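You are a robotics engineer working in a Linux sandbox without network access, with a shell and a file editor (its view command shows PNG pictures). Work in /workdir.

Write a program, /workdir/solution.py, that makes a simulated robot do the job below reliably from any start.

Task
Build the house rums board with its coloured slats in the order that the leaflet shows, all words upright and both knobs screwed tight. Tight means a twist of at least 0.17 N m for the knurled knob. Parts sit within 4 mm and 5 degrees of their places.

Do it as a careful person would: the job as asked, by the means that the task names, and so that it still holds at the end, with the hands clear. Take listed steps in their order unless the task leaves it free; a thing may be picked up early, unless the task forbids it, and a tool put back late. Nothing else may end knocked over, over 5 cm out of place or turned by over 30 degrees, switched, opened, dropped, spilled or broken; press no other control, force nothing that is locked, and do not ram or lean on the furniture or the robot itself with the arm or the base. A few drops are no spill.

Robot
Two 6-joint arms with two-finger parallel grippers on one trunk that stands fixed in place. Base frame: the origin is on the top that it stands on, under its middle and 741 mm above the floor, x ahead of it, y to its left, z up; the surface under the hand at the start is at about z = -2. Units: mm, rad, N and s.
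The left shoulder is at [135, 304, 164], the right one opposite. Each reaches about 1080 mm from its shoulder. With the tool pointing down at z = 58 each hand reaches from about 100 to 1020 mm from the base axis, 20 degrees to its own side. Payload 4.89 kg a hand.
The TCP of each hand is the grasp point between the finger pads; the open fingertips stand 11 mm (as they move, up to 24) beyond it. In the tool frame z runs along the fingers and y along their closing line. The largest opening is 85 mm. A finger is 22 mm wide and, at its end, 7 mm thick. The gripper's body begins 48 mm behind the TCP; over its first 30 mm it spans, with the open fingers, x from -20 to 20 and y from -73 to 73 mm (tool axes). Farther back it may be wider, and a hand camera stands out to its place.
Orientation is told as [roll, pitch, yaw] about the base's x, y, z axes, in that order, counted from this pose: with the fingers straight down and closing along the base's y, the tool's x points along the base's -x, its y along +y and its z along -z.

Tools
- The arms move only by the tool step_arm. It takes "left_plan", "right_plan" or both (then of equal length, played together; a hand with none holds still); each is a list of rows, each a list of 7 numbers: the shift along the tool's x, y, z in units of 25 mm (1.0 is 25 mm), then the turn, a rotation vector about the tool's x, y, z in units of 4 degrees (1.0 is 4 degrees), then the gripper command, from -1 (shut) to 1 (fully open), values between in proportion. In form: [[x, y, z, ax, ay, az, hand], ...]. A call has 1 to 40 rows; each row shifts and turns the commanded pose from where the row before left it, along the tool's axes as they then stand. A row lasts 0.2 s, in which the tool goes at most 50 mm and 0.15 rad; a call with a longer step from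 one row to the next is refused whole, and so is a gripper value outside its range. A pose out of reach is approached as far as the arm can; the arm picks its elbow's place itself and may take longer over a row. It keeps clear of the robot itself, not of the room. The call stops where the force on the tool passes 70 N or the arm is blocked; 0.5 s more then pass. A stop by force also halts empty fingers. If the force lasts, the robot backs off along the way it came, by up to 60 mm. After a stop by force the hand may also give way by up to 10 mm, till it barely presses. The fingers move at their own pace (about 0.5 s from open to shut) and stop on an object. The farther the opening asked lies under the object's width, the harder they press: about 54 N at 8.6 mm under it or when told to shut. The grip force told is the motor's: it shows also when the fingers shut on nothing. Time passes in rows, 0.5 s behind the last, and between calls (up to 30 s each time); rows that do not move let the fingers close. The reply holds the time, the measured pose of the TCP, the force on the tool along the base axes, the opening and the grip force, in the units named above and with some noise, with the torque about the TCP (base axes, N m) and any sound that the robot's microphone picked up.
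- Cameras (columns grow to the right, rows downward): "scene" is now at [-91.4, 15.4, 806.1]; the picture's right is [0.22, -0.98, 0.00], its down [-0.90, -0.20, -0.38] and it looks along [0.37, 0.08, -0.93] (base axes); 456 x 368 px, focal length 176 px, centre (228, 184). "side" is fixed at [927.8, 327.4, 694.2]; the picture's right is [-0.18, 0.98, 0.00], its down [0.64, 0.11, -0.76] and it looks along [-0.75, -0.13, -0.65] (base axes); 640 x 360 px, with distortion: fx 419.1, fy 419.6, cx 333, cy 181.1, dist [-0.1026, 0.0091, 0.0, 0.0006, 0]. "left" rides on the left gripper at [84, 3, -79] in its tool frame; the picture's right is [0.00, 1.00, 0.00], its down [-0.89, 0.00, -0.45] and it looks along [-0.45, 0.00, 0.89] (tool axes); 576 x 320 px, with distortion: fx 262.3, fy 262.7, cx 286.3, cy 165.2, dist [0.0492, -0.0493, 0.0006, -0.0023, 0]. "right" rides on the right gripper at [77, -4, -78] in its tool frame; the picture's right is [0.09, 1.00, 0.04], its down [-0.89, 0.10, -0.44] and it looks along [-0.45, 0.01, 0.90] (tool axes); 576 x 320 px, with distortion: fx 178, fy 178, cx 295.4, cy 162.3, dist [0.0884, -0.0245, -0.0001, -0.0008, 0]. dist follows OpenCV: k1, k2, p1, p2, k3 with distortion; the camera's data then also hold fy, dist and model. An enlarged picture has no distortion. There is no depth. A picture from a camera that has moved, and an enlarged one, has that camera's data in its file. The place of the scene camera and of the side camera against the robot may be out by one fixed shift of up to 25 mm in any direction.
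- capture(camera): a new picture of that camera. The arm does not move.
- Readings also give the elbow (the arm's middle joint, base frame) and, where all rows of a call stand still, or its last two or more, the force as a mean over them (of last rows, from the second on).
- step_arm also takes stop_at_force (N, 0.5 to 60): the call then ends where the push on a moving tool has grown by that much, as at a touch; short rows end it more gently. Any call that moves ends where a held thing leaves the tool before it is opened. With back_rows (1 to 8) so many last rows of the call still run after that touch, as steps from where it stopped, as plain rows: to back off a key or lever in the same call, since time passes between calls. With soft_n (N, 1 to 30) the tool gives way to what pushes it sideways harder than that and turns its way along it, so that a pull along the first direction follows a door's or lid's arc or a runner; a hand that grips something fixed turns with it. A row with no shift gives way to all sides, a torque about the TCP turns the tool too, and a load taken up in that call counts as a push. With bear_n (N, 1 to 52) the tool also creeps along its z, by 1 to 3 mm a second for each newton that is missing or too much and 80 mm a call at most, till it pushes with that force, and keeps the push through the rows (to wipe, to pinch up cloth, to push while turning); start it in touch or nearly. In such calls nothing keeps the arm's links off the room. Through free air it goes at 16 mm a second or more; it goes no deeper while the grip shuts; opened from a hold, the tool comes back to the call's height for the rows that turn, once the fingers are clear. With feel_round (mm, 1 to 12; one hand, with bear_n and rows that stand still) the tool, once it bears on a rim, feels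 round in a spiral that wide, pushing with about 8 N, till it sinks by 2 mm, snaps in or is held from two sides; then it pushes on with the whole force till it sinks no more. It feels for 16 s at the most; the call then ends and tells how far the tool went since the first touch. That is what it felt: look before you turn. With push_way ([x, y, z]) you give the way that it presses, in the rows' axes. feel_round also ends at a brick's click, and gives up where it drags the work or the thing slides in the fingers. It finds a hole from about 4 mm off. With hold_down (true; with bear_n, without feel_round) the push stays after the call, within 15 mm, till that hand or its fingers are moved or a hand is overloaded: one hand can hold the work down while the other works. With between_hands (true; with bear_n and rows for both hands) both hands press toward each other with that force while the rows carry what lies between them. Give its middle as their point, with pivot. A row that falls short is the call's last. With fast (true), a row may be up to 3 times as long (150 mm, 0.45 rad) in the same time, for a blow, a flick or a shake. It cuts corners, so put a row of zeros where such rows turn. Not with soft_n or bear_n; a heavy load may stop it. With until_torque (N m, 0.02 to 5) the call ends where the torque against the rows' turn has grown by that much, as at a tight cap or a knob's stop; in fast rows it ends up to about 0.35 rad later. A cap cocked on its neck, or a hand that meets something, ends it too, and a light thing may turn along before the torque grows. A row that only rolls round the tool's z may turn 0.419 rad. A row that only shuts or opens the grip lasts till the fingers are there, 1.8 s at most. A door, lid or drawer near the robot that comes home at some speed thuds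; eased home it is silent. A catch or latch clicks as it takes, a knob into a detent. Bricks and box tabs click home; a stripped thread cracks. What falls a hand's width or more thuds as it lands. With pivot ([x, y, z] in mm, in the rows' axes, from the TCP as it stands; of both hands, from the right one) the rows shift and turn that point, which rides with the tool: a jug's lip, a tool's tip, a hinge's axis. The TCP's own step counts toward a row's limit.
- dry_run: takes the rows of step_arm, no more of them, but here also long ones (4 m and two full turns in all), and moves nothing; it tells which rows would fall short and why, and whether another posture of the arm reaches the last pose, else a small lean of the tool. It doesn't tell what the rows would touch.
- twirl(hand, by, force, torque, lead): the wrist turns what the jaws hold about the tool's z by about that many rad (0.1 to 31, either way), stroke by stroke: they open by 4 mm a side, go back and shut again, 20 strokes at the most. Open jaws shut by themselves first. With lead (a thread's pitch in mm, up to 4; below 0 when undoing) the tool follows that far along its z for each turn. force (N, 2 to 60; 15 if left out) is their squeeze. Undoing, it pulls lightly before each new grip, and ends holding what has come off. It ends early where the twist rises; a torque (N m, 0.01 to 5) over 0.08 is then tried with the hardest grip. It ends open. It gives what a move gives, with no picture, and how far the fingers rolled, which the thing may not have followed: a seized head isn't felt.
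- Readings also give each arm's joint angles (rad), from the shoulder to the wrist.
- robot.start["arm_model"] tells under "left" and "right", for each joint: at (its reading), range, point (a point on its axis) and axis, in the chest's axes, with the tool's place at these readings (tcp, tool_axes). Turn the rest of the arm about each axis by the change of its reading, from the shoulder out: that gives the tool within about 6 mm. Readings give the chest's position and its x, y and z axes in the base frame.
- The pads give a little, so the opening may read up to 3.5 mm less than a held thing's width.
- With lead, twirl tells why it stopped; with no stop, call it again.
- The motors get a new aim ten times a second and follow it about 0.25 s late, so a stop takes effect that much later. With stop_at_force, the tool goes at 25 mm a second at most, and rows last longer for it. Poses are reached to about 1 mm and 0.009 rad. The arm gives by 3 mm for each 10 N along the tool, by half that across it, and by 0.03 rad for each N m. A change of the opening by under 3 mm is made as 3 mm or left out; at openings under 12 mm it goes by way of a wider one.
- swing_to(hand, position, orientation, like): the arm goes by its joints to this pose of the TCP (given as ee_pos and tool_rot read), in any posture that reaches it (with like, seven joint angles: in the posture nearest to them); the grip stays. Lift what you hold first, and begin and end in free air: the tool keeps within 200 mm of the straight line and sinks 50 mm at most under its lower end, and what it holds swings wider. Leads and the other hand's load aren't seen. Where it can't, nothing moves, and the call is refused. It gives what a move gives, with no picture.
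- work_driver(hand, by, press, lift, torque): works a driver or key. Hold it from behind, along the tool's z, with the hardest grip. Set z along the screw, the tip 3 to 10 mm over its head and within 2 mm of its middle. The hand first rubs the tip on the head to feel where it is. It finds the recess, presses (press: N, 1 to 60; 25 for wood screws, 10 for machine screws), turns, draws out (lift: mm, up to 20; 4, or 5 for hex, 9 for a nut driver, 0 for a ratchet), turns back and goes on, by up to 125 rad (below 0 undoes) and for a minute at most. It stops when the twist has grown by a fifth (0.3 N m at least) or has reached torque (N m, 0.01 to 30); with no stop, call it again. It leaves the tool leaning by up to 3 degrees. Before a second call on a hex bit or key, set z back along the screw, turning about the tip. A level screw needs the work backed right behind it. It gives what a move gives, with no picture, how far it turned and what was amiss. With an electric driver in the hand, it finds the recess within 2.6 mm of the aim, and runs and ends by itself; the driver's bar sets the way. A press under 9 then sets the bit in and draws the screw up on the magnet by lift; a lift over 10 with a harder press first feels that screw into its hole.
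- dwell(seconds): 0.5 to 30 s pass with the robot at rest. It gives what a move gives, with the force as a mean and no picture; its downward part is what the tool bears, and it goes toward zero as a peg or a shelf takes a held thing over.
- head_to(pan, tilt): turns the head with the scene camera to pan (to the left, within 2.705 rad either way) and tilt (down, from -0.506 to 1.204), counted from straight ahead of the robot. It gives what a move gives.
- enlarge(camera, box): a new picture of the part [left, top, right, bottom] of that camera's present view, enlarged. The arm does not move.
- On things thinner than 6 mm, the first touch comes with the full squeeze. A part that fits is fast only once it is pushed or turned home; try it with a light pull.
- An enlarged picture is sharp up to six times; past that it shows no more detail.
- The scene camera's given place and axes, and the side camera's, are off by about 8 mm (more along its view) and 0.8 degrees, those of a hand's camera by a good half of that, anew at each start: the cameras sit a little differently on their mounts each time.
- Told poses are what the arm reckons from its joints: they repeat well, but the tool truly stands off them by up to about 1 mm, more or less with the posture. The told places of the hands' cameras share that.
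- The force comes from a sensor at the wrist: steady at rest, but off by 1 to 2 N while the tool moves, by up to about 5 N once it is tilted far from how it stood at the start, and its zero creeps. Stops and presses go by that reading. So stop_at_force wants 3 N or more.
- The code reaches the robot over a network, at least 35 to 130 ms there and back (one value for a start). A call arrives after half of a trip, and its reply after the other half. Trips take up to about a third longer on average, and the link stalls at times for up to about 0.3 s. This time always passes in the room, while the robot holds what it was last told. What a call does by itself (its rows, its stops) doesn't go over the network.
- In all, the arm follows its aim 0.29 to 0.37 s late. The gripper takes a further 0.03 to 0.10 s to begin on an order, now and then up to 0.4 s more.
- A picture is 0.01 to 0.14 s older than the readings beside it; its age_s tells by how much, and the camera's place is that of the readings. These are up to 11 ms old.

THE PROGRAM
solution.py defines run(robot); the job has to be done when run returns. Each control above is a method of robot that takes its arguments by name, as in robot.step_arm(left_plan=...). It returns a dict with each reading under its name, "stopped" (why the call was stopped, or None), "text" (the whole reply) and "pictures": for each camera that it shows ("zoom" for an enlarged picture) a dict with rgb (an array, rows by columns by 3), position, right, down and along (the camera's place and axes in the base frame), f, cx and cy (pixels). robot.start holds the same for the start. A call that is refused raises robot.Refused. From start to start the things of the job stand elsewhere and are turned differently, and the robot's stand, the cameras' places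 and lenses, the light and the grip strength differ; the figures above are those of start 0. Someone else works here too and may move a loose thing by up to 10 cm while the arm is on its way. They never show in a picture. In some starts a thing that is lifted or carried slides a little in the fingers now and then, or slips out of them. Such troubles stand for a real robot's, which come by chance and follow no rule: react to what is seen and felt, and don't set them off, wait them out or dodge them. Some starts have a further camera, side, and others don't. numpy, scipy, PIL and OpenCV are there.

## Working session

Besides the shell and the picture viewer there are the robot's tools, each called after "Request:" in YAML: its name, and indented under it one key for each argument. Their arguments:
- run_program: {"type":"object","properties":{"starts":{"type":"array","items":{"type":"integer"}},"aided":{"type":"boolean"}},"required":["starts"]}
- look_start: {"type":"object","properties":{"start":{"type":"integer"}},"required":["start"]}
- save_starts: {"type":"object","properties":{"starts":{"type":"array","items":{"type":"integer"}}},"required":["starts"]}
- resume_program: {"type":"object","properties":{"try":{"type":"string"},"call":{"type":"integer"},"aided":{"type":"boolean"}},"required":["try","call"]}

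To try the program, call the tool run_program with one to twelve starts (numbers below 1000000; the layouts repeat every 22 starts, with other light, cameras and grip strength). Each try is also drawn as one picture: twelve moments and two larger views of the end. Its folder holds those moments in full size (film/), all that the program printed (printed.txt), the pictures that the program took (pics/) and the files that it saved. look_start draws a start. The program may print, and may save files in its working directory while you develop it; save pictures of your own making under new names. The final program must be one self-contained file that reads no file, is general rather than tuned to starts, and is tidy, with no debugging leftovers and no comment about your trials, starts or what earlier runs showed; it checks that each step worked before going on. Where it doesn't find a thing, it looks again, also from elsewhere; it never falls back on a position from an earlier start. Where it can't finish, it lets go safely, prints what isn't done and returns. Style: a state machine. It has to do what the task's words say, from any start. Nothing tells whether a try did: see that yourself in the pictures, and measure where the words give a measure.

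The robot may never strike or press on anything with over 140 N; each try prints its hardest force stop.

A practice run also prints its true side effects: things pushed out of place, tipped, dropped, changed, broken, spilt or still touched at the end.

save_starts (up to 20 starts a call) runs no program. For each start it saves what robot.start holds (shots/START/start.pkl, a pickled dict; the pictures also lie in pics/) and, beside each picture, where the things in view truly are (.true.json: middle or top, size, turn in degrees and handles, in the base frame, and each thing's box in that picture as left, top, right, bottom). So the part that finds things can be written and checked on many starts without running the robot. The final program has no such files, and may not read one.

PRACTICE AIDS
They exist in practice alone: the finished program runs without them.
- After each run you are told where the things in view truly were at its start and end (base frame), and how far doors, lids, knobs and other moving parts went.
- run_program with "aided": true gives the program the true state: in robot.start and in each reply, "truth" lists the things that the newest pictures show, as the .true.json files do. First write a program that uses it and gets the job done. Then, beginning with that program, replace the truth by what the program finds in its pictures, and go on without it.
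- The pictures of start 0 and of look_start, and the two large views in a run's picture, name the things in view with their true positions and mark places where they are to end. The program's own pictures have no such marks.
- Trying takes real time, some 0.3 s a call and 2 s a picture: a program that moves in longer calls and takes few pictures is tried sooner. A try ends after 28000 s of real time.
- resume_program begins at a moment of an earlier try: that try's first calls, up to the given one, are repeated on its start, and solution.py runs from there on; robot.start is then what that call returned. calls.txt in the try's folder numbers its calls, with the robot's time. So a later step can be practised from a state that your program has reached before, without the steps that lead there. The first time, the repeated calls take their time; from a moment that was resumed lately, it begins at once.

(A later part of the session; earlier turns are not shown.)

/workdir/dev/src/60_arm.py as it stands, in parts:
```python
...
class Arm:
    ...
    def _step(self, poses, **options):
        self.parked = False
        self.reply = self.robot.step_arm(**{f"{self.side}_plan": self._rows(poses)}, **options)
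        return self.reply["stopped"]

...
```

Request:
run_program:
  starts: [2,17,7,1,8,10,15,18,19,20]
  aided: true

```text
start 2: the program ran to its end; ended at 1265 s after 550 calls; force stops 0; side effects: none; picture: runs/034_start2/film.png
truly, at the start (base frame, mm): board foot middle [364.0, 14.0, 13.0], turned -79.0 degrees; grooved post middle [399.0, -293.0, 111.0], turned 104.0 degrees; grooved post middle [468.0, -276.0, 111.0], turned 102.0 degrees; mint slat middle [374.0, 248.0, 14.0], turned 84.0 degrees; hibiscus slat middle [246.0, 261.0, 14.0], turned 84.0 degrees; coconut slat middle [289.0, 257.0, 14.0], turned 84.0 degrees; banana slat middle [332.0, 253.0, 14.0], turned -96.0 degrees; coffee slat middle [203.0, 265.0, 14.0], turned -96.0 degrees; title rail middle [170.0, -246.0, 7.0], turned -89.0 degrees; knurled knob middle [529.0, 48.0, 2.0], turned -67.0 degrees; knurled knob middle [539.0, -55.0, 2.0], turned 23.0 degrees; leaflet middle [704.0, 57.0, 115.0], turned -91.0 degrees; post block middle [433.0, -285.0, 10.0], turned -76.0 degrees; slat block middle [289.0, 257.0, 0.0], turned -96.0 degrees
truly, at the end (base frame, mm): board foot middle [363.0, 13.0, 13.0], turned -81.0 degrees; grooved post middle [350.0, 96.0, 111.0], turned -81.0 degrees; grooved post middle [377.0, -69.0, 111.0], turned 99.0 degrees; mint slat middle [363.0, 13.0, 48.0], turned 99.0 degrees; hibiscus slat middle [363.0, 14.0, 77.0], turned 99.0 degrees; coconut slat middle [363.0, 15.0, 107.0], turned 99.0 degrees; banana slat middle [363.0, 15.0, 136.0], turned -81.0 degrees; coffee slat middle [363.0, 13.0, 165.0], turned -81.0 degrees; title rail middle [364.0, 14.0, 197.0], turned -81.0 degrees; knurled knob middle [350.0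, 100.0, 221.0], turned -7.0 degrees; knurled knob middle [378.0, -72.0, 221.0], turned -123.0 degrees
FORCED slat 2; 171 grasp slat 2 Setback: the left arm: forced drop
DROP slat from [246. 259.  51.] []
FORCED rail; 321 offer rail Setback: the left arm: forced drop
DROP rail from [ 191. -222.  299.] [([197.0, -241.0, 5.0], -107.0, 90)]
rail other hand; FORCED knob 2; 437 offer knob 2 Setback: the right arm: forced drop
DROP knob from [540. -55. 256.] []
knob 2 table; knob 2 table; The board is built.
calls 550 t 1265 real 1625 cpu 187

start 17: the program ran to its end; ended at 2433 s after 1290 calls; force stops 0; side effects: board knob on the floor; picture: runs/034_start17/film.png
truly, at the start (base frame, mm): board foot middle [337.0, 99.0, 13.0], turned -158.0 degrees; grooved post middle [263.0, -118.0, 107.0], turned 89.0 degrees; grooved post middle [331.0, -120.0, 107.0], turned 91.0 degrees; mint slat middle [288.0, 357.0, 14.0], turned -100.0 degrees; hibiscus slat middle [247.0, 364.0, 14.0], turned -100.0 degrees; coffee slat middle [369.0, 342.0, 14.0], turned 80.0 degrees; banana slat middle [329.0, 349.0, 14.0], turned 80.0 degrees; coconut slat middle [410.0, 334.0, 14.0], turned 80.0 degrees; title rail middle [92.0, 108.0, 7.0], turned -83.0 degrees; knurled knob middle [400.0, -92.0, 2.0], turned -59.0 degrees; knurled knob middle [135.0, -86.0, 2.0], turned -61.0 degrees; leaflet middle [613.0, 242.0, 131.0], turned -88.0 degrees; post block middle [297.0, -119.0, 10.0], turned -91.0 degrees; slat block middle [329.0, 349.0, 1.0], turned -100.0 degrees
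truly, at the end (base frame, mm): board foot middle [337.0, 99.0, 13.0], turned -158.0 degrees; grooved post middle [412.0, 129.0, 107.0], turned -158.0 degrees; grooved post middle [261.0, 69.0, 107.0], turned 22.0 degrees; mint slat middle [337.0, 99.0, 47.0], turned -158.0 degrees; hibiscus slat middle [337.0, 99.0, 75.0], turned 22.0 degrees; coffee slat middle [336.0, 98.0, 103.0], turned 22.0 degrees; banana slat middle [337.0, 99.0, 132.0], turned 21.0 degrees; coconut slat middle [336.0, 98.0, 160.0], turned 22.0 degrees; title rail middle [336.0, 100.0, 190.0], turned 22.0 degrees; knurled knob middle [400.0, -92.0, 2.0], turned -59.0 degrees; knurled knob middle [-222.0, -497.0, -730.0], turned 81.0 degrees
FORCED slat 4; 227 offer slat 4 Setback: the left arm: forced drop
DROP slat from [382. 188. 299.] []
FORCED rail; 317 offer rail Setback: the left arm: forced drop
DROP rail from [248.  48. 303.] [([184.0, 22.0, 33.0], 1.0, 16)]
FORCED knob 1; 377 offer knob 1 Setback: the right arm: forced drop
DROP knob from [198. -31. 292.] [([400.0, -92.0, 2.0], -59.0, 0), ([-253.0, -435.0, -650.0], 74.0, 30)]
511 look_around knob 1 Setback: not to be found: knob
641 look_around knob 1 Setback: not to be found: knob
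768 look_around knob 1 Setback: not to be found: knob
899 look_around knob 1 Setback: not to be found: knob
1026 look_around knob 1 Setback: not to be found: knob
1136 look_around knob 1 Setback: not to be found: knob
1227 look_around knob 1 Setback: not to be found: knob
1287 look_around knob 1 Setback: not to be found: knob
Not done: knob 1, knob 2.
calls 1290 t 2433 real 2364 cpu 435

start 7: the program ran to its end; ended at 1905 s after 3106 calls; force stops 0; side effects: none; picture: runs/034_start7/film.png
truly, at the start (base frame, mm): board foot middle [380.0, -54.0, 18.0], turned -117.0 degrees; grooved post middle [199.0, -316.0, 115.0], turned 83.0 degrees; grooved post middle [269.0, -325.0, 115.0], turned -97.0 degrees; coffee slat middle [411.0, 175.0, 19.0], turned -126.0 degrees; mint slat middle [307.0, 251.0, 19.0], turned -126.0 degrees; hibiscus slat middle [272.0, 276.0, 19.0], turned -126.0 degrees; coconut slat middle [342.0, 226.0, 19.0], turned 54.0 degrees; banana slat middle [376.0, 200.0, 19.0], turned -126.0 degrees; title rail middle [211.0, -87.0, 12.0], turned -87.0 degrees; knurled knob middle [341.0, -294.0, 7.0], turned 48.0 degrees; knurled knob middle [145.0, -124.0, 7.0], turned -99.0 degrees; slat block middle [342.0, 226.0, 5.0], turned -126.0 degrees; leaflet middle [660.0, -19.0, 121.0], turned -96.0 degrees
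truly, at the end (base frame, mm): board foot middle [380.0, -52.0, 18.0], turned -118.0 degrees; grooved post middle [419.0, 22.0, 115.0], turned -119.0 degrees; grooved post middle [341.0, -125.0, 115.0], turned 62.0 degrees; coffee slat middle [380.0, -53.0, 53.0], turned 62.0 degrees; mint slat middle [380.0, -52.0, 82.0], turned 62.0 degrees; hibiscus slat middle [380.0, -52.0, 111.0], turned -118.0 degrees; coconut slat middle [380.0, -52.0, 141.0], turned -118.0 degrees; banana slat middle [379.0, -53.0, 170.0], turned 62.0 degrees; title rail middle [380.0, -51.0, 201.0], turned -118.0 degrees; knurled knob middle [421.0, 25.0, 225.0], turned -124.0 degrees; knurled knob middle [339.0, -129.0, 225.0], turned 105.0 degrees
FORCED post 1; 75 offer post 1 Setback: the right arm: forced drop
DROP post from [ 295. -309.  376.] [([199.0, -316.0, 115.0], 83.0, 0), ([398.0, -219.0, 9.0], -156.0, 90)]
2164 make_room post 1 Setback: no arm can take the post to its place
2490 make_room post 1 Setback: no arm can take the post to its place
post 1 other hand; 2653 insert post 1 Setback: the post does not go in
post 1 table; FORCED slat 1; 2750 offer slat 1 Setback: the left arm: forced drop
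DROP slat from [405. 159. 299.] [([395.0, 176.0, 17.0], -135.0, 90)]
slat 1 other hand; 2773 grasp slat 1 Setback: the fingers met something on the way to the slat
slat 1 other hand; FORCED knob 1; 2999 offer knob 1 Setback: the left arm: forced drop
DROP knob from [ 363. -116.  263.] [([341.0, -294.0, 7.0], 48.0, 0), ([524.0, -149.0, 7.0], -81.0, 0)]
The board is built.
calls 3106 t 1905 real 2744 cpu 561

start 1: the program ran to its end; ended at 1175 s after 506 calls; force stops 0; side effects: none; picture: runs/034_start1/film.png
truly, at the start (base frame, mm): board foot middle [309.0, 111.0, 12.0], turned 75.0 degrees; grooved post middle [245.0, -95.0, 108.0], turned 72.0 degrees; grooved post middle [311.0, -116.0, 108.0], turned 75.0 degrees; mint slat middle [222.0, 405.0, 13.0], turned 88.0 degrees; hibiscus slat middle [306.0, 402.0, 13.0], turned -92.0 degrees; coffee slat middle [264.0, 404.0, 13.0], turned 88.0 degrees; banana slat middle [179.0, 406.0, 13.0], turned 88.0 degrees; coconut slat middle [348.0, 401.0, 13.0], turned -92.0 degrees; title rail middle [110.0, 65.0, 6.0], turned 81.0 degrees; knurled knob middle [81.0, -204.0, 1.0], turned -178.0 degrees; knurled knob middle [285.0, -273.0, 1.0], turned 55.0 degrees; leaflet middle [553.0, 75.0, 115.0], turned -98.0 degrees; post block middle [278.0, -105.0, 9.0], turned -108.0 degrees
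truly, at the end (base frame, mm): board foot middle [309.0, 111.0, 12.0], turned 75.0 degrees; grooved post middle [330.0, 190.0, 108.0], turned -106.0 degrees; grooved post middle [288.0, 32.0, 108.0], turned 74.0 degrees; mint slat middle [309.0, 111.0, 46.0], turned 75.0 degrees; hibiscus slat middle [309.0, 111.0, 75.0], turned 75.0 degrees; coffee slat middle [309.0, 110.0, 104.0], turned -105.0 degrees; banana slat middle [309.0, 110.0, 133.0], turned 75.0 degrees; coconut slat middle [310.0, 111.0, 161.0], turned 75.0 degrees; title rail middle [309.0, 112.0, 192.0], turned 75.0 degrees; knurled knob middle [287.0, 28.0, 216.0], turned -99.0 degrees; knurled knob middle [332.0, 194.0, 216.0], turned 46.0 degrees
FORCED post 1; 70 offer post 1 Setback: the left arm: forced drop
DROP post from [ 310. -117.  208.] [([245.0, -95.0, 108.0], 72.0, 0), ([310.0, -115.0, 108.0], 72.0, 0)]
slat 1 other hand; FORCED slat 2; 205 offer slat 2 Setback: the left arm: forced drop
DROP slat from [311. 395. 299.] []
slat 4 other hand; FORCED knob 2; 442 grasp knob 2 Setback: the left arm: forced drop
DROP knob from [ 285. -273.   34.] [([287.0, 28.0, 216.0], -99.0, 0), ([282.0, -272.0, 1.0], 52.0, 0)]
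The board is built.
calls 506 t 1175 real 1504 cpu 160

start 8: the program ran to its end; ended at 1127 s after 502 calls; force stops 0; side effects: none; picture: runs/034_start8/film.png
truly, at the start (base frame, mm): board foot middle [421.0, 142.0, 19.0], turned -120.0 degrees; grooved post middle [213.0, -94.0, 116.0], turned 75.0 degrees; grooved post middle [281.0, -112.0, 116.0], turned -105.0 degrees; coffee slat middle [386.0, 393.0, 20.0], turned 62.0 degrees; coconut slat middle [424.0, 373.0, 20.0], turned -118.0 degrees; mint slat middle [272.0, 454.0, 20.0], turned 62.0 degrees; hibiscus slat middle [310.0, 434.0, 20.0], turned 62.0 degrees; banana slat middle [348.0, 413.0, 20.0], turned -118.0 degrees; title rail middle [200.0, 134.0, 13.0], turned -77.0 degrees; knurled knob middle [369.0, -37.0, 8.0], turned 1.0 degrees; knurled knob middle [382.0, -215.0, 8.0], turned 58.0 degrees; slat block middle [348.0, 413.0, 6.0], turned -118.0 degrees; leaflet middle [673.0, 148.0, 133.0], turned -98.0 degrees; post block middle [247.0, -103.0, 16.0], turned -105.0 degrees
truly, at the end (base frame, mm): board foot middle [438.0, 138.0, 19.0], turned -160.0 degrees; grooved post middle [516.0, 167.0, 116.0], turned -160.0 degrees; grooved post middle [360.0, 109.0, 116.0], turned 20.0 degrees; coffee slat middle [438.0, 138.0, 54.0], turned 21.0 degrees; coconut slat middle [437.0, 137.0, 83.0], turned -160.0 degrees; mint slat middle [437.0, 137.0, 112.0], turned -160.0 degrees; hibiscus slat middle [437.0, 137.0, 142.0], turned 21.0 degrees; banana slat middle [437.0, 137.0, 171.0], turned -159.0 degrees; title rail middle [437.0, 138.0, 202.0], turned -159.0 degrees; knurled knob middle [356.0, 107.0, 226.0], turned -17.0 degrees; knurled knob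 middle [520.0, 168.0, 226.0], turned 156.0 degrees
slat 3 other hand; FORCED slat 3; 198 hand_over slat 3 Setback: the left arm: forced drop
DROP slat from [319. 497. 313.] [([445.0, 569.0, 2.0], -158.0, 90)]
slat 3 other hand; FORCED rail; 333 offer rail Setback: the right arm: forced drop
DROP rail from [200. 134. 216.] [([207.0, 135.0, 13.0], -86.0, 0)]
FORCED knob 2; 437 offer knob 2 Setback: the left arm: forced drop
DROP knob from [ 382. -216.  125.] [([377.0, 67.0, 226.0], -2.0, 0), ([439.0, -259.0, 8.0], 54.0, 0)]
The board is built.
calls 502 t 1127 real 1479 cpu 151

start 10: the program ran to its end; ended at 927 s after 491 calls; force stops 0; side effects: board rail was dropped, not set down; picture: runs/034_start10/film.png
truly, at the start (base frame, mm): board foot middle [387.0, -94.0, 13.0], turned -137.0 degrees; grooved post middle [414.0, -416.0, 114.0], turned -58.0 degrees; grooved post middle [477.0, -380.0, 114.0], turned -60.0 degrees; mint slat middle [386.0, 185.0, 14.0], turned -97.0 degrees; hibiscus slat middle [211.0, 207.0, 14.0], turned -97.0 degrees; coconut slat middle [343.0, 190.0, 14.0], turned -97.0 degrees; banana slat middle [299.0, 196.0, 14.0], turned -97.0 degrees; coffee slat middle [255.0, 201.0, 14.0], turned 83.0 degrees; title rail middle [92.0, -159.0, 7.0], turned -124.0 degrees; knurled knob middle [234.0, -94.0, 2.0], turned 168.0 degrees; knurled knob middle [341.0, -255.0, 2.0], turned 13.0 degrees; leaflet middle [665.0, -65.0, 129.0], turned -89.0 degrees; post block middle [445.0, -398.0, 10.0], turned -60.0 degrees; slat block middle [299.0, 196.0, 0.0], turned -97.0 degrees
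truly, at the end (base frame, mm): board foot middle [387.0, -94.0, 13.0], turned -137.0 degrees; grooved post middle [324.0, -153.0, 114.0], turned 43.0 degrees; grooved post middle [450.0, -35.0, 114.0], turned -137.0 degrees; mint slat middle [387.0, -95.0, 50.0], turned 43.0 degrees; hibiscus slat middle [388.0, -93.0, 80.0], turned 43.0 degrees; coconut slat middle [387.0, -95.0, 110.0], turned 43.0 degrees; banana slat middle [389.0, -93.0, 140.0], turned -137.0 degrees; coffee slat middle [388.0, -92.0, 170.0], turned -137.0 degrees; title rail middle [313.0, -75.0, 7.0], turned -137.0 degrees; knurled knob middle [111.0, -18.0, 2.0], turned 129.0 degrees; knurled knob middle [341.0, -255.0, 2.0], turned 13.0 degrees
FORCED slat 2; 164 offer slat 2 Setback: the right arm: forced drop
DROP slat from [319.  51. 300.] [([315.0, 12.0, -4.0], -140.0, 90)]
slat 2 other hand; 299 offer slat 5 Setback: the right arm: stopped in row 5 (right hand): the held thing left the tool; the commanded pose is now the measured one
DROP slat from [254. 200. 239.] [([268.0, 264.0, 12.0], 77.0, 90)]
slat 5 other hand; FORCED rail; 372 offer rail Setback: the right arm: forced drop
DROP rail from [309. -62. 299.] [([313.0, -75.0, 7.0], -137.0, 0)]
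389 make_room rail Setback: no arm can take the rail to its place
403 make_room rail Setback: no arm can take the rail to its place
417 make_room rail Setback: no arm can take the rail to its place
431 make_room rail Setback: no arm can take the rail to its place
445 make_room rail Setback: no arm can take the rail to its place
459 make_room rail Setback: no arm can take the rail to its place
473 make_room rail Setback: no arm can take the rail to its place
487 make_room rail Setback: no arm can take the rail to its place
Not done: rail, knob 1, knob 2.
calls 491 t 927 real 1188 cpu 230

start 15: the program ran to its end; ended at 1372 s after 633 calls; force stops 0; side effects: none; picture: runs/034_start15/film.png
truly, at the start (base frame, mm): board foot middle [376.0, 24.0, 14.0], turned -98.0 degrees; grooved post middle [361.0, -252.0, 109.0], turned 98.0 degrees; grooved post middle [429.0, -242.0, 109.0], turned -82.0 degrees; hibiscus slat middle [500.0, 295.0, 15.0], turned 96.0 degrees; coffee slat middle [334.0, 279.0, 15.0], turned 96.0 degrees; coconut slat middle [458.0, 291.0, 15.0], turned 96.0 degrees; banana slat middle [375.0, 283.0, 15.0], turned 96.0 degrees; mint slat middle [417.0, 287.0, 15.0], turned 96.0 degrees; title rail middle [201.0, -72.0, 8.0], turned 78.0 degrees; knurled knob middle [440.0, -60.0, 3.0], turned -173.0 degrees; knurled knob middle [376.0, -152.0, 3.0], turned -162.0 degrees; leaflet middle [663.0, -129.0, 120.0], turned -92.0 degrees; post block middle [395.0, -247.0, 11.0], turned -82.0 degrees; slat block middle [417.0, 287.0, 2.0], turned -84.0 degrees
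truly, at the end (base frame, mm): board foot middle [376.0, 24.0, 14.0], turned -99.0 degrees; grooved post middle [364.0, -56.0, 109.0], turned 81.0 degrees; grooved post middle [388.0, 104.0, 109.0], turned -99.0 degrees; hibiscus slat middle [376.0, 24.0, 48.0], turned 81.0 degrees; coffee slat middle [376.0, 23.0, 77.0], turned 81.0 degrees; coconut slat middle [376.0, 24.0, 105.0], turned 81.0 degrees; banana slat middle [376.0, 23.0, 133.0], turned -98.0 degrees; mint slat middle [376.0, 24.0, 162.0], turned 82.0 degrees; title rail middle [376.0, 24.0, 192.0], turned 81.0 degrees; knurled knob middle [364.0, -60.0, 216.0], turned -44.0 degrees; knurled knob middle [389.0, 108.0, 216.0], turned 49.0 degrees
226 grasp slat 4 Setback: the left arm: stopped in row 6 (left hand): the held thing left the tool; the commanded pose is now the measured one
DROP slat from [377. 283.  51.] []
FORCED slat 4; 253 offer slat 4 Setback: the left arm: forced drop
DROP slat from [376. 283. 216.] [([353.0, 281.0, 13.0], 96.0, 90)]
slat 4 other hand; FORCED rail; 355 offer rail Setback: the left arm: forced drop
DROP rail from [200. -71. 154.] [([212.0, -73.0, 8.0], 82.0, 0)]
FORCED knob 1; 413 offer knob 1 Setback: the right arm: forced drop
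DROP knob from [402. -40. 292.] [([542.0, -211.0, 3.0], 115.0, 0), ([376.0, -152.0, 3.0], -162.0, 0)]
482 grasp knob 2 Setback: the right arm: stopped in row 6 (right hand): the held thing left the tool; the commanded pose is now the measured one
DROP knob from [ 376. -152.   33.] [([363.0, -60.0, 216.0], -45.0, 0), ([366.0, -151.0, 6.0], -154.0, 44)]
knob 2 table; 505 grasp knob 2 Setback: the knob is not where it should be
knob 2 table; 527 grasp knob 2 Setback: the knob is not where it should be
knob 2 table; 572 grasp knob 2 Setback: the knob is not where it should be
The board is built.
calls 633 t 1372 real 1748 cpu 219

start 18: the program ran to its end; ended at 1187 s after 529 calls; force stops 0; side effects: none; picture: runs/034_start18/film.png
truly, at the start (base frame, mm): board foot middle [382.0, -14.0, 12.0], turned 78.0 degrees; grooved post middle [433.0, -238.0, 105.0], turned 82.0 degrees; grooved post middle [500.0, -247.0, 105.0], turned 84.0 degrees; mint slat middle [321.0, 244.0, 13.0], turned 93.0 degrees; coffee slat middle [280.0, 242.0, 13.0], turned 93.0 degrees; coconut slat middle [239.0, 239.0, 13.0], turned -87.0 degrees; banana slat middle [198.0, 237.0, 13.0], turned -87.0 degrees; hibiscus slat middle [362.0, 247.0, 13.0], turned 93.0 degrees; title rail middle [300.0, -229.0, 7.0], turned 97.0 degrees; knurled knob middle [470.0, -106.0, 2.0], turned 28.0 degrees; knurled knob middle [72.0, -221.0, 2.0], turned -80.0 degrees; leaflet middle [626.0, 44.0, 124.0], turned -89.0 degrees; post block middle [467.0, -242.0, 9.0], turned -98.0 degrees; slat block middle [280.0, 242.0, 0.0], turned -87.0 degrees
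truly, at the end (base frame, mm): board foot middle [382.0, -14.0, 12.0], turned 78.0 degrees; grooved post middle [399.0, 64.0, 106.0], turned -103.0 degrees; grooved post middle [365.0, -91.0, 106.0], turned 78.0 degrees; mint slat middle [382.0, -13.0, 46.0], turned 78.0 degrees; coffee slat middle [382.0, -13.0, 74.0], turned 78.0 degrees; coconut slat middle [382.0, -12.0, 101.0], turned -102.0 degrees; banana slat middle [382.0, -13.0, 129.0], turned -102.0 degrees; hibiscus slat middle [381.0, -14.0, 157.0], turned 78.0 degrees; title rail middle [381.0, -14.0, 187.0], turned 78.0 degrees; knurled knob middle [400.0, 67.0, 210.0], turned -6.0 degrees; knurled knob middle [364.0, -95.0, 210.0], turned 37.0 degrees
FORCED slat 5; 255 offer slat 5 Setback: the left arm: forced drop
DROP slat from [362. 246. 133.] []
FORCED rail; 312 offer rail Setback: the left arm: forced drop
DROP rail from [329.  -2. 298.] [([290.0, -23.0, 7.0], 82.0, 0)]
FORCED knob 1; 369 offer knob 1 Setback: the left arm: forced drop
DROP knob from [ 231. -172.  292.] [([470.0, -106.0, 2.0], 28.0, 0), ([241.0, -147.0, 2.0], -52.0, 180)]
knob 1 table; knob 1 table; The board is built.
calls 529 t 1187 real 1576 cpu 176

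start 19: the program ran to its end; ended at 1501 s after 633 calls; force stops 0; side effects: none; picture: runs/034_start19/film.png
truly, at the start (base frame, mm): board foot middle [350.0, -138.0, 13.0], turned 121.0 degrees; grooved post middle [315.0, -372.0, 115.0], turned 110.0 degrees; grooved post middle [384.0, -346.0, 115.0], turned -70.0 degrees; hibiscus slat middle [145.0, 144.0, 14.0], turned 93.0 degrees; mint slat middle [280.0, 151.0, 14.0], turned 93.0 degrees; banana slat middle [325.0, 153.0, 14.0], turned 93.0 degrees; coconut slat middle [190.0, 146.0, 14.0], turned -87.0 degrees; coffee slat middle [235.0, 149.0, 14.0], turned -87.0 degrees; title rail middle [185.0, -141.0, 7.0], turned -84.0 degrees; knurled knob middle [117.0, -238.0, 1.0], turned 21.0 degrees; knurled knob middle [199.0, -417.0, 1.0], turned -12.0 degrees; post block middle [349.0, -359.0, 10.0], turned -70.0 degrees; leaflet middle [622.0, -156.0, 118.0], turned -91.0 degrees; slat block middle [235.0, 149.0, 0.0], turned -87.0 degrees
truly, at the end (base frame, mm): board foot middle [351.0, -138.0, 13.0], turned 121.0 degrees; grooved post middle [306.0, -63.0, 115.0], turned -60.0 degrees; grooved post middle [396.0, -213.0, 115.0], turned 120.0 degrees; hibiscus slat middle [351.0, -138.0, 50.0], turned -59.0 degrees; mint slat middle [351.0, -138.0, 80.0], turned -59.0 degrees; banana slat middle [350.0, -138.0, 111.0], turned 121.0 degrees; coconut slat middle [350.0, -137.0, 141.0], turned 121.0 degrees; coffee slat middle [351.0, -138.0, 172.0], turned 121.0 degrees; title rail middle [351.0, -138.0, 204.0], turned 121.0 degrees; knurled knob middle [304.0, -60.0, 230.0], turned -46.0 degrees; knurled knob middle [398.0, -217.0, 230.0], turned 108.0 degrees
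71 grasp post 1 Setback: the post has moved
FORCED slat 4; 255 offer slat 4 Setback: the right arm: forced drop
DROP slat from [190. 146. 259.] []
FORCED rail; 347 offer rail Setback: the left arm: forced drop
DROP rail from [ 398. -110.  300.] [([418.0, -95.0, 5.0], -53.0, 90)]
rail other hand; FORCED knob 1; 450 offer knob 1 Setback: the left arm: forced drop
DROP knob from [ 116. -238.  292.] [([273.0, -480.0, 1.0], 10.0, 180), ([198.0, -419.0, 1.0], -14.0, 0)]
knob 1 table; knob 1 table; knob 2 table; The board is built.
calls 633 t 1502 real 1829 cpu 229

start 20: the program ran to its end; ended at 921 s after 454 calls; force stops 0; side effects: board hibiscus was dropped, not set down; picture: runs/034_start20/film.png
truly, at the start (base frame, mm): board foot middle [212.0, -18.0, 15.0], turned -90.0 degrees; grooved post middle [185.0, -223.0, 111.0], turned 97.0 degrees; grooved post middle [254.0, -215.0, 111.0], turned -83.0 degrees; mint slat middle [312.0, 314.0, 16.0], turned -48.0 degrees; coffee slat middle [281.0, 286.0, 16.0], turned -48.0 degrees; coconut slat middle [375.0, 372.0, 16.0], turned 132.0 degrees; banana slat middle [343.0, 343.0, 16.0], turned -48.0 degrees; hibiscus slat middle [250.0, 257.0, 16.0], turned -48.0 degrees; title rail middle [4.0, 173.0, 9.0], turned 71.0 degrees; knurled knob middle [367.0, -242.0, 4.0], turned -124.0 degrees; knurled knob middle [91.0, 9.0, 4.0], turned 127.0 degrees; leaflet middle [551.0, 26.0, 129.0], turned -100.0 degrees
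truly, at the end (base frame, mm): board foot middle [212.0, -18.0, 15.0], turned -90.0 degrees; grooved post middle [212.0, 64.0, 111.0], turned -90.0 degrees; grooved post middle [212.0, -101.0, 111.0], turned 90.0 degrees; mint slat middle [212.0, -17.0, 50.0], turned -90.0 degrees; coffee slat middle [212.0, -19.0, 78.0], turned -90.0 degrees; coconut slat middle [212.0, -18.0, 107.0], turned 90.0 degrees; banana slat middle [212.0, -18.0, 136.0], turned -90.0 degrees; hibiscus slat middle [266.0, -21.0, 9.0], turned -89.0 degrees; title rail middle [4.0, 173.0, 9.0], turned 71.0 degrees; knurled knob middle [367.0, -242.0, 4.0], turned -124.0 degrees; knurled knob middle [91.0, 9.0, 4.0], turned 127.0 degrees
FORCED slat 5; 261 offer slat 5 Setback: the right arm: forced drop
DROP slat from [239. -19. 264.] []
slat 5 other hand; 295 approach slat 5 Setback: the slat is not where it should be
slat 5 other hand; 313 approach slat 5 Setback: the slat is not where it should be
slat 5 table; 342 grasp slat 5 Setback: the fingers missed the slat
slat 5 table; 373 grasp slat 5 Setback: the fingers missed the slat
slat 5 other hand; 392 approach slat 5 Setback: the slat is not where it should be
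419 make_room slat 5 Setback: no arm can take the slat to its place
433 make_room slat 5 Setback: no arm can take the slat to its place
slat 5 other hand; 451 approach slat 5 Setback: the slat is not where it should be
Not done: slat 5, rail, knob 1, knob 2.
calls 454 t 921 real 1264 cpu 293
```

```bash
cd /workdir
grep -n "foot.*moved \[ *-\?[0-9][0-9]\." runs/034_start8/log.txt | tail -3 | cut -c1-150;  grep -n "^== " runs/034_start8/log.txt | awk -F: '$1>540' | tail -14 | cut -c1-40 | paste -sd' '; grep "dry_run" runs/034_start7/log.txt | sed 's/.*dry_run//; s/[0-9.]\+/N/g' | cut -c1-150 | sort | uniq -c | sort -rn | head -4; grep "plan \|identify\|^!!" runs/034_start7/log.txt | head -24 | sed 's/  */ /g' | cut -c1-170
```

```text
536:   search foot 0.24 moved [  47.1 -114.6    0. ] [ 0.   0.  -3.7] ERR [  53.4 -110.    -0. ] yaw -3.6 tilt est 0.0 true 0 boar
618:   search foot 0.78 moved [-11.7 -34.7   0. ] [  0.    0.  -25.4] ERR [-0.4 -0.3 -0. ] yaw -0.4 tilt est 0.0 true 0 boar
671:   search foot 0.21 moved [50.4 42.8  0. ] [ 0.  0. -3.] ERR [47.4 45.8 -0. ] yaw -2.6 tilt est 0.0 true 0 boar
662:== grasp knob 2 call 458 t 916 667:== carry knob 2 call 462 t 923 668:== offer knob 2 call 462 t 923 675:== gauge knob 2 call 467 t 931 681:== align knob 2 call 473 t 938 687:== insert knob 2 call 477 t 940 690:== screw knob 2 call 479 t 946 692:== screw knob 2 call 480 t 1010 694:== screw knob 2 call 481 t 1072 696:== tighten knob 2 call 482 t 1096 703:== release knob 2 call 488 t 1108 706:== check knob 2 call 490 t 1112 712:== inspect call 494 t 1114 722:== finish call 498 t 1117
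      4  r  right hand would fall short: row N (row N: the arm would meet the robot's body; short by N mm and N rad; no clear posture reaches the last pose fr
      2  r  right hand would fall short: row N, N, N, N, N, N, N, N, N, N, N, N, N, N, N, N, N, N, N, N, N, N, N, N, N, N, N, N (row N: the arm would meet t
      2  r  right hand would fall short: row N, N, N, N, N, N, N, N, N, N, N, N, N, N, N, N, N, N, N, N, N, N, N, N, N, N, N (row N: the arm would meet th
      2  r  right hand would fall short: row N, N, N, N, N, N, N, N, N, N, N, N, N, N, N, N, N, N, N, N, N, N, N, N, N (row N: the arm would meet the robot'
 plan board cpu 0.3 right at [ 0. -8.6 176.9] x [0. 1. 0.3] z [ 0. 0.3 -1. ] seat [ 341.3 -127.6 6. ] polar [ 0.3 409.9 255.4 0.2 0.2 -0.8]
 plan board cpu 0.2 right at [ 0. 8.6 176.9] x [ 0. -1. 0.3] z [ 0. -0.3 -1. ] seat [ 341.3 -127.6 6. ] polar [ 0.6 368.2 255.4 -0.1 -0.2 2. ]
!! Setback('the right arm: forced drop')
 identify post 1.00 moved [43.3 12.5 74.8] [ 6.6 -89.6 0.2] ERR [-190.5 -76.9 350.5] yaw 7.7 tilt est 92.2 true 0 groo
 plan board cpu 0.0 None
 plan other hand cpu 24.4 None
 plan table cpu 87.1 None
 plan board cpu 0.0 None
 plan other hand cpu 31.0 None
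 plan table cpu 86.0 None
!! Setback('no arm can take the post to its place')
 identify post 1.00 moved [-51.4 2.2 42.7] [-1.7 89.3 -1.7] ERR [-302.2 -86.4 -147.8] yaw -83.0 tilt est 90.0 true 0 groo
 plan board cpu 0.0 None
 plan other hand cpu 3.4 None
 plan table cpu 15.1 None
 plan board cpu 0.0 None
 plan other hand cpu 2.9 None
 plan table cpu 14.3 None
!! Setback('no arm can take the post to its place')
 identify post 0.00 moved [107.5 -29. -7.7] [-84.8 -0.8 1. ] ERR [-196.6 235.4 -42.6] yaw -82.9 tilt est 5.3 true 0 groo
 identify post 0.00 moved [ 0.2 1.7 102.9] [-95.5 0.2 -0.1] ERR [-297.5 649.5 72.7] yaw -82.8 tilt est 7.6 true 0 groo
 identify post 1.00 moved [ 2.3 3.4 176.6] [-149.6 -99.2 0.5] ERR [ 0.8 0.3 -19.8] yaw 29.4 tilt est 90.0 true 90 groo
 plan board cpu 0.0 None
 plan other hand cpu 6.3 right at [17.1 0. 48.4] x [ 0.3 0. -1. ] z [-1. 0. -0.3] seat [450. 80. 339.4] polar [ 0.9 421.9 289.2 -1.3 -0.5 -0.2]
```

```bash
cd /workdir && sed -n '610,622p;690,712p' runs/034_start8/log.txt | sed 's/  */ /g; s/step_arm //; s/, /,/g' | cut -c1-190; grep -n "" runs/034_start8/log.txt | sed -n '560,600p' | grep -A9 "screw knob 1" | sed 's/  */ /g; s/step_arm //; s/, /,/g' | cut -c1-170 | tail -12
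```

```text
 #417 r [378.0,65.8,240.5] [-0.002,0.002,2.173] [-0.2,-1.6,9.9] [0.07,0.08,0.28] 24.0
 #418 r [377.8,65.9,243.1] [0.002,0.0,2.168] [0.0,-0.5,0.0] [0.11,0.14,0.1] 24.0
== release knob 1 call 418 t 842
 #419 r [378.0,66.1,243.5] [0.002,0.0,2.168] [-0.1,-0.7,0.1] [0.12,-0.02,0.0] 43.2
 #420 r [378.0,66.2,283.0] [0.002,0.0,2.168] [-0.2,-0.7,-0.2] [0.11,-0.02,0.01] 43.2
== check knob 1 call 420 t 845
 #422 r [312.2,203.2,323.0] [0.002,-0.452,-0.516] [0.8,-2.1,-0.1] [0.27,0.07,0.09] 85.2
 refine foot 0.26 moved [ 3.4 -1.9 0. ] [ 0. 0. -0.7] ERR [11.3 34.6 -0. ] yaw 25.0 tilt est 0.0 true 0 boar
 search foot 0.78 moved [-11.7 -34.7 0. ] [ 0. 0. -25.4] ERR [-0.4 -0.3 -0. ] yaw -0.4 tilt est 0.0 true 0 boar
 refine foot 0.76 moved [ 0.1 -0.8 0. ] [0. 0. 0.7] ERR [-0.3 -1.1 -0. ] yaw 0.3 tilt est 0.0 true 0 boar
 refine knob 0.69 moved [ 0.3 0.4 -0.6] [ 0. -0. 0.] ERR [ 1.4 0.1 -2.8] yaw -83.4 tilt est 0.0 true 0 knur
== locate knob 2 call 424 t 850
== choose knob 2 call 424 t 850
== screw knob 2 call 479 t 946
 #480 twirl r {'by': 20,'lead': 1.0,'torque': 0.15} [519.3,167.7,245.3] [0.007,-0.009,-1.92] [-0.3,-1.1,0.5] [0.16,-0.07,0.01] 37.2 fingers rolled: 18.151 strokes: 7
== screw knob 2 call 480 t 1010
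 #481 twirl r {'by': 20,'lead': 1.0,'torque': 0.15} [519.7,167.8,242.7] [0.0,-0.016,-1.918] [0.1,-0.7,0.3] [0.11,0.03,0.01] 37.2 fingers rolled: 15.708 strokes: 6
== screw knob 2 call 481 t 1072
 #482 twirl r {'by': 20,'lead': 1.0,'torque': 0.15} [519.5,168.4,241.1] [-0.012,-0.002,-0.103] [0.3,-0.8,0.2] [0.14,0.03,0.02] 36.8 fingers rolled: 2.217 strokes: 3 stopped: the twist at the
== tighten knob 2 call 482 t 1096
 #483 r [519.3,168.4,241.1] [0.002,0.006,2.524] [-0.2,-0.6,0.0] [0.1,-0.04,0.03] 36.8
 #484 r [519.2,168.4,241.2] [0.005,-0.002,2.524] [-1.2,-1.2,0.5] [0.1,-0.01,0.04] 24.0
 #485 r [519.3,168.7,241.1] [-0.002,0.0,2.524] [-2.2,-2.5,13.1] [0.1,0.05,0.02] 24.0
 #486 r [519.7,168.5,240.3] [0.002,0.0,2.414] [-1.9,-2.3,11.5] [0.06,0.05,0.28] 24.0
 #487 r [520.0,168.6,240.3] [0.002,0.002,2.374] [-1.4,-2.0,11.7] [-0.06,0.09,0.33] 24.0
 #488 r [519.6,168.4,240.7] [0.0,0.002,2.367] [-0.8,-1.3,0.0] [0.06,-0.11,0.14] 24.0
== release knob 2 call 488 t 1108
 #489 r [519.8,168.7,241.4] [0.0,0.002,2.367] [-0.1,-0.8,-0.3] [0.1,-0.04,0.02] 42.8
 #490 r [519.7,168.5,281.2] [0.0,0.002,2.367] [0.1,-0.7,-0.5] [0.11,0.01,0.01] 42.8
== check knob 2 call 490 t 1112
 #492 r [518.9,16.0,323.4] [0.002,-0.452,2.182] [0.1,0.8,1.0] [-0.14,-0.04,0.03] 84.8
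 refine foot 0.32 moved [-2.9 -3. 0. ] [ 0. 0. -1.2] ERR [ -7. -25.1 -0. ] yaw 14.1 tilt est 0.0 true 0 boar
 search foot 0.76 moved [ 6.7 25.3 0. ] [ 0. 0. -14.3] ERR [-0.4 0.1 -0. ] yaw -0.2 tilt est 0.0 true 0 boar
 refine foot 0.79 moved [0.1 0.5 0. ] [0. 0. 0.6] ERR [-0.4 0.7 -0. ] yaw 0.4 tilt est 0.0 true 0 boar
 refine knob 0.74 moved [ 0.4 0.7 -0.3] [ 0. 0.1 -0. ] ERR [ 1.1 1.1 -3.1] yaw 39.1 tilt est 0.1 true 0 knur
== inspect call 494 t 1114
597:== screw knob 1 call 407 t 674
598: #408 twirl r {'by': 20,'lead': 1.0,'torque': 0.15} [376.0,66.0,246.5] [0.012,-0.01,-1.916] [0.3,-0.7,0.2] [0.1,0.04,0.01] 37.5 fingers rolled: 18.151 strokes: 7
599:== screw knob 1 call 408 t 739
600: #409 twirl r {'by': 20,'lead': 1.0,'torque': 0.15} [378.4,66.1,243.2] [-0.002,-0.023,-1.91] [-0.1,-0.5,0.1] [0.08,-0.02,0.01] 37.2 fingers rolled: 15.708 strokes: 6
```

```bash
cd /workdir && wc -l dev/src/*.py
```

```text
   140 dev/src/10_geometry.py
   202 dev/src/20_parts.py
   161 dev/src/30_camera.py
   140 dev/src/40_fit.py
   303 dev/src/50_bench.py
   241 dev/src/60_arm.py
   160 dev/src/70_steps.py
   132 dev/src/75_plan.py
   566 dev/src/80_job.py
  2045 total
```

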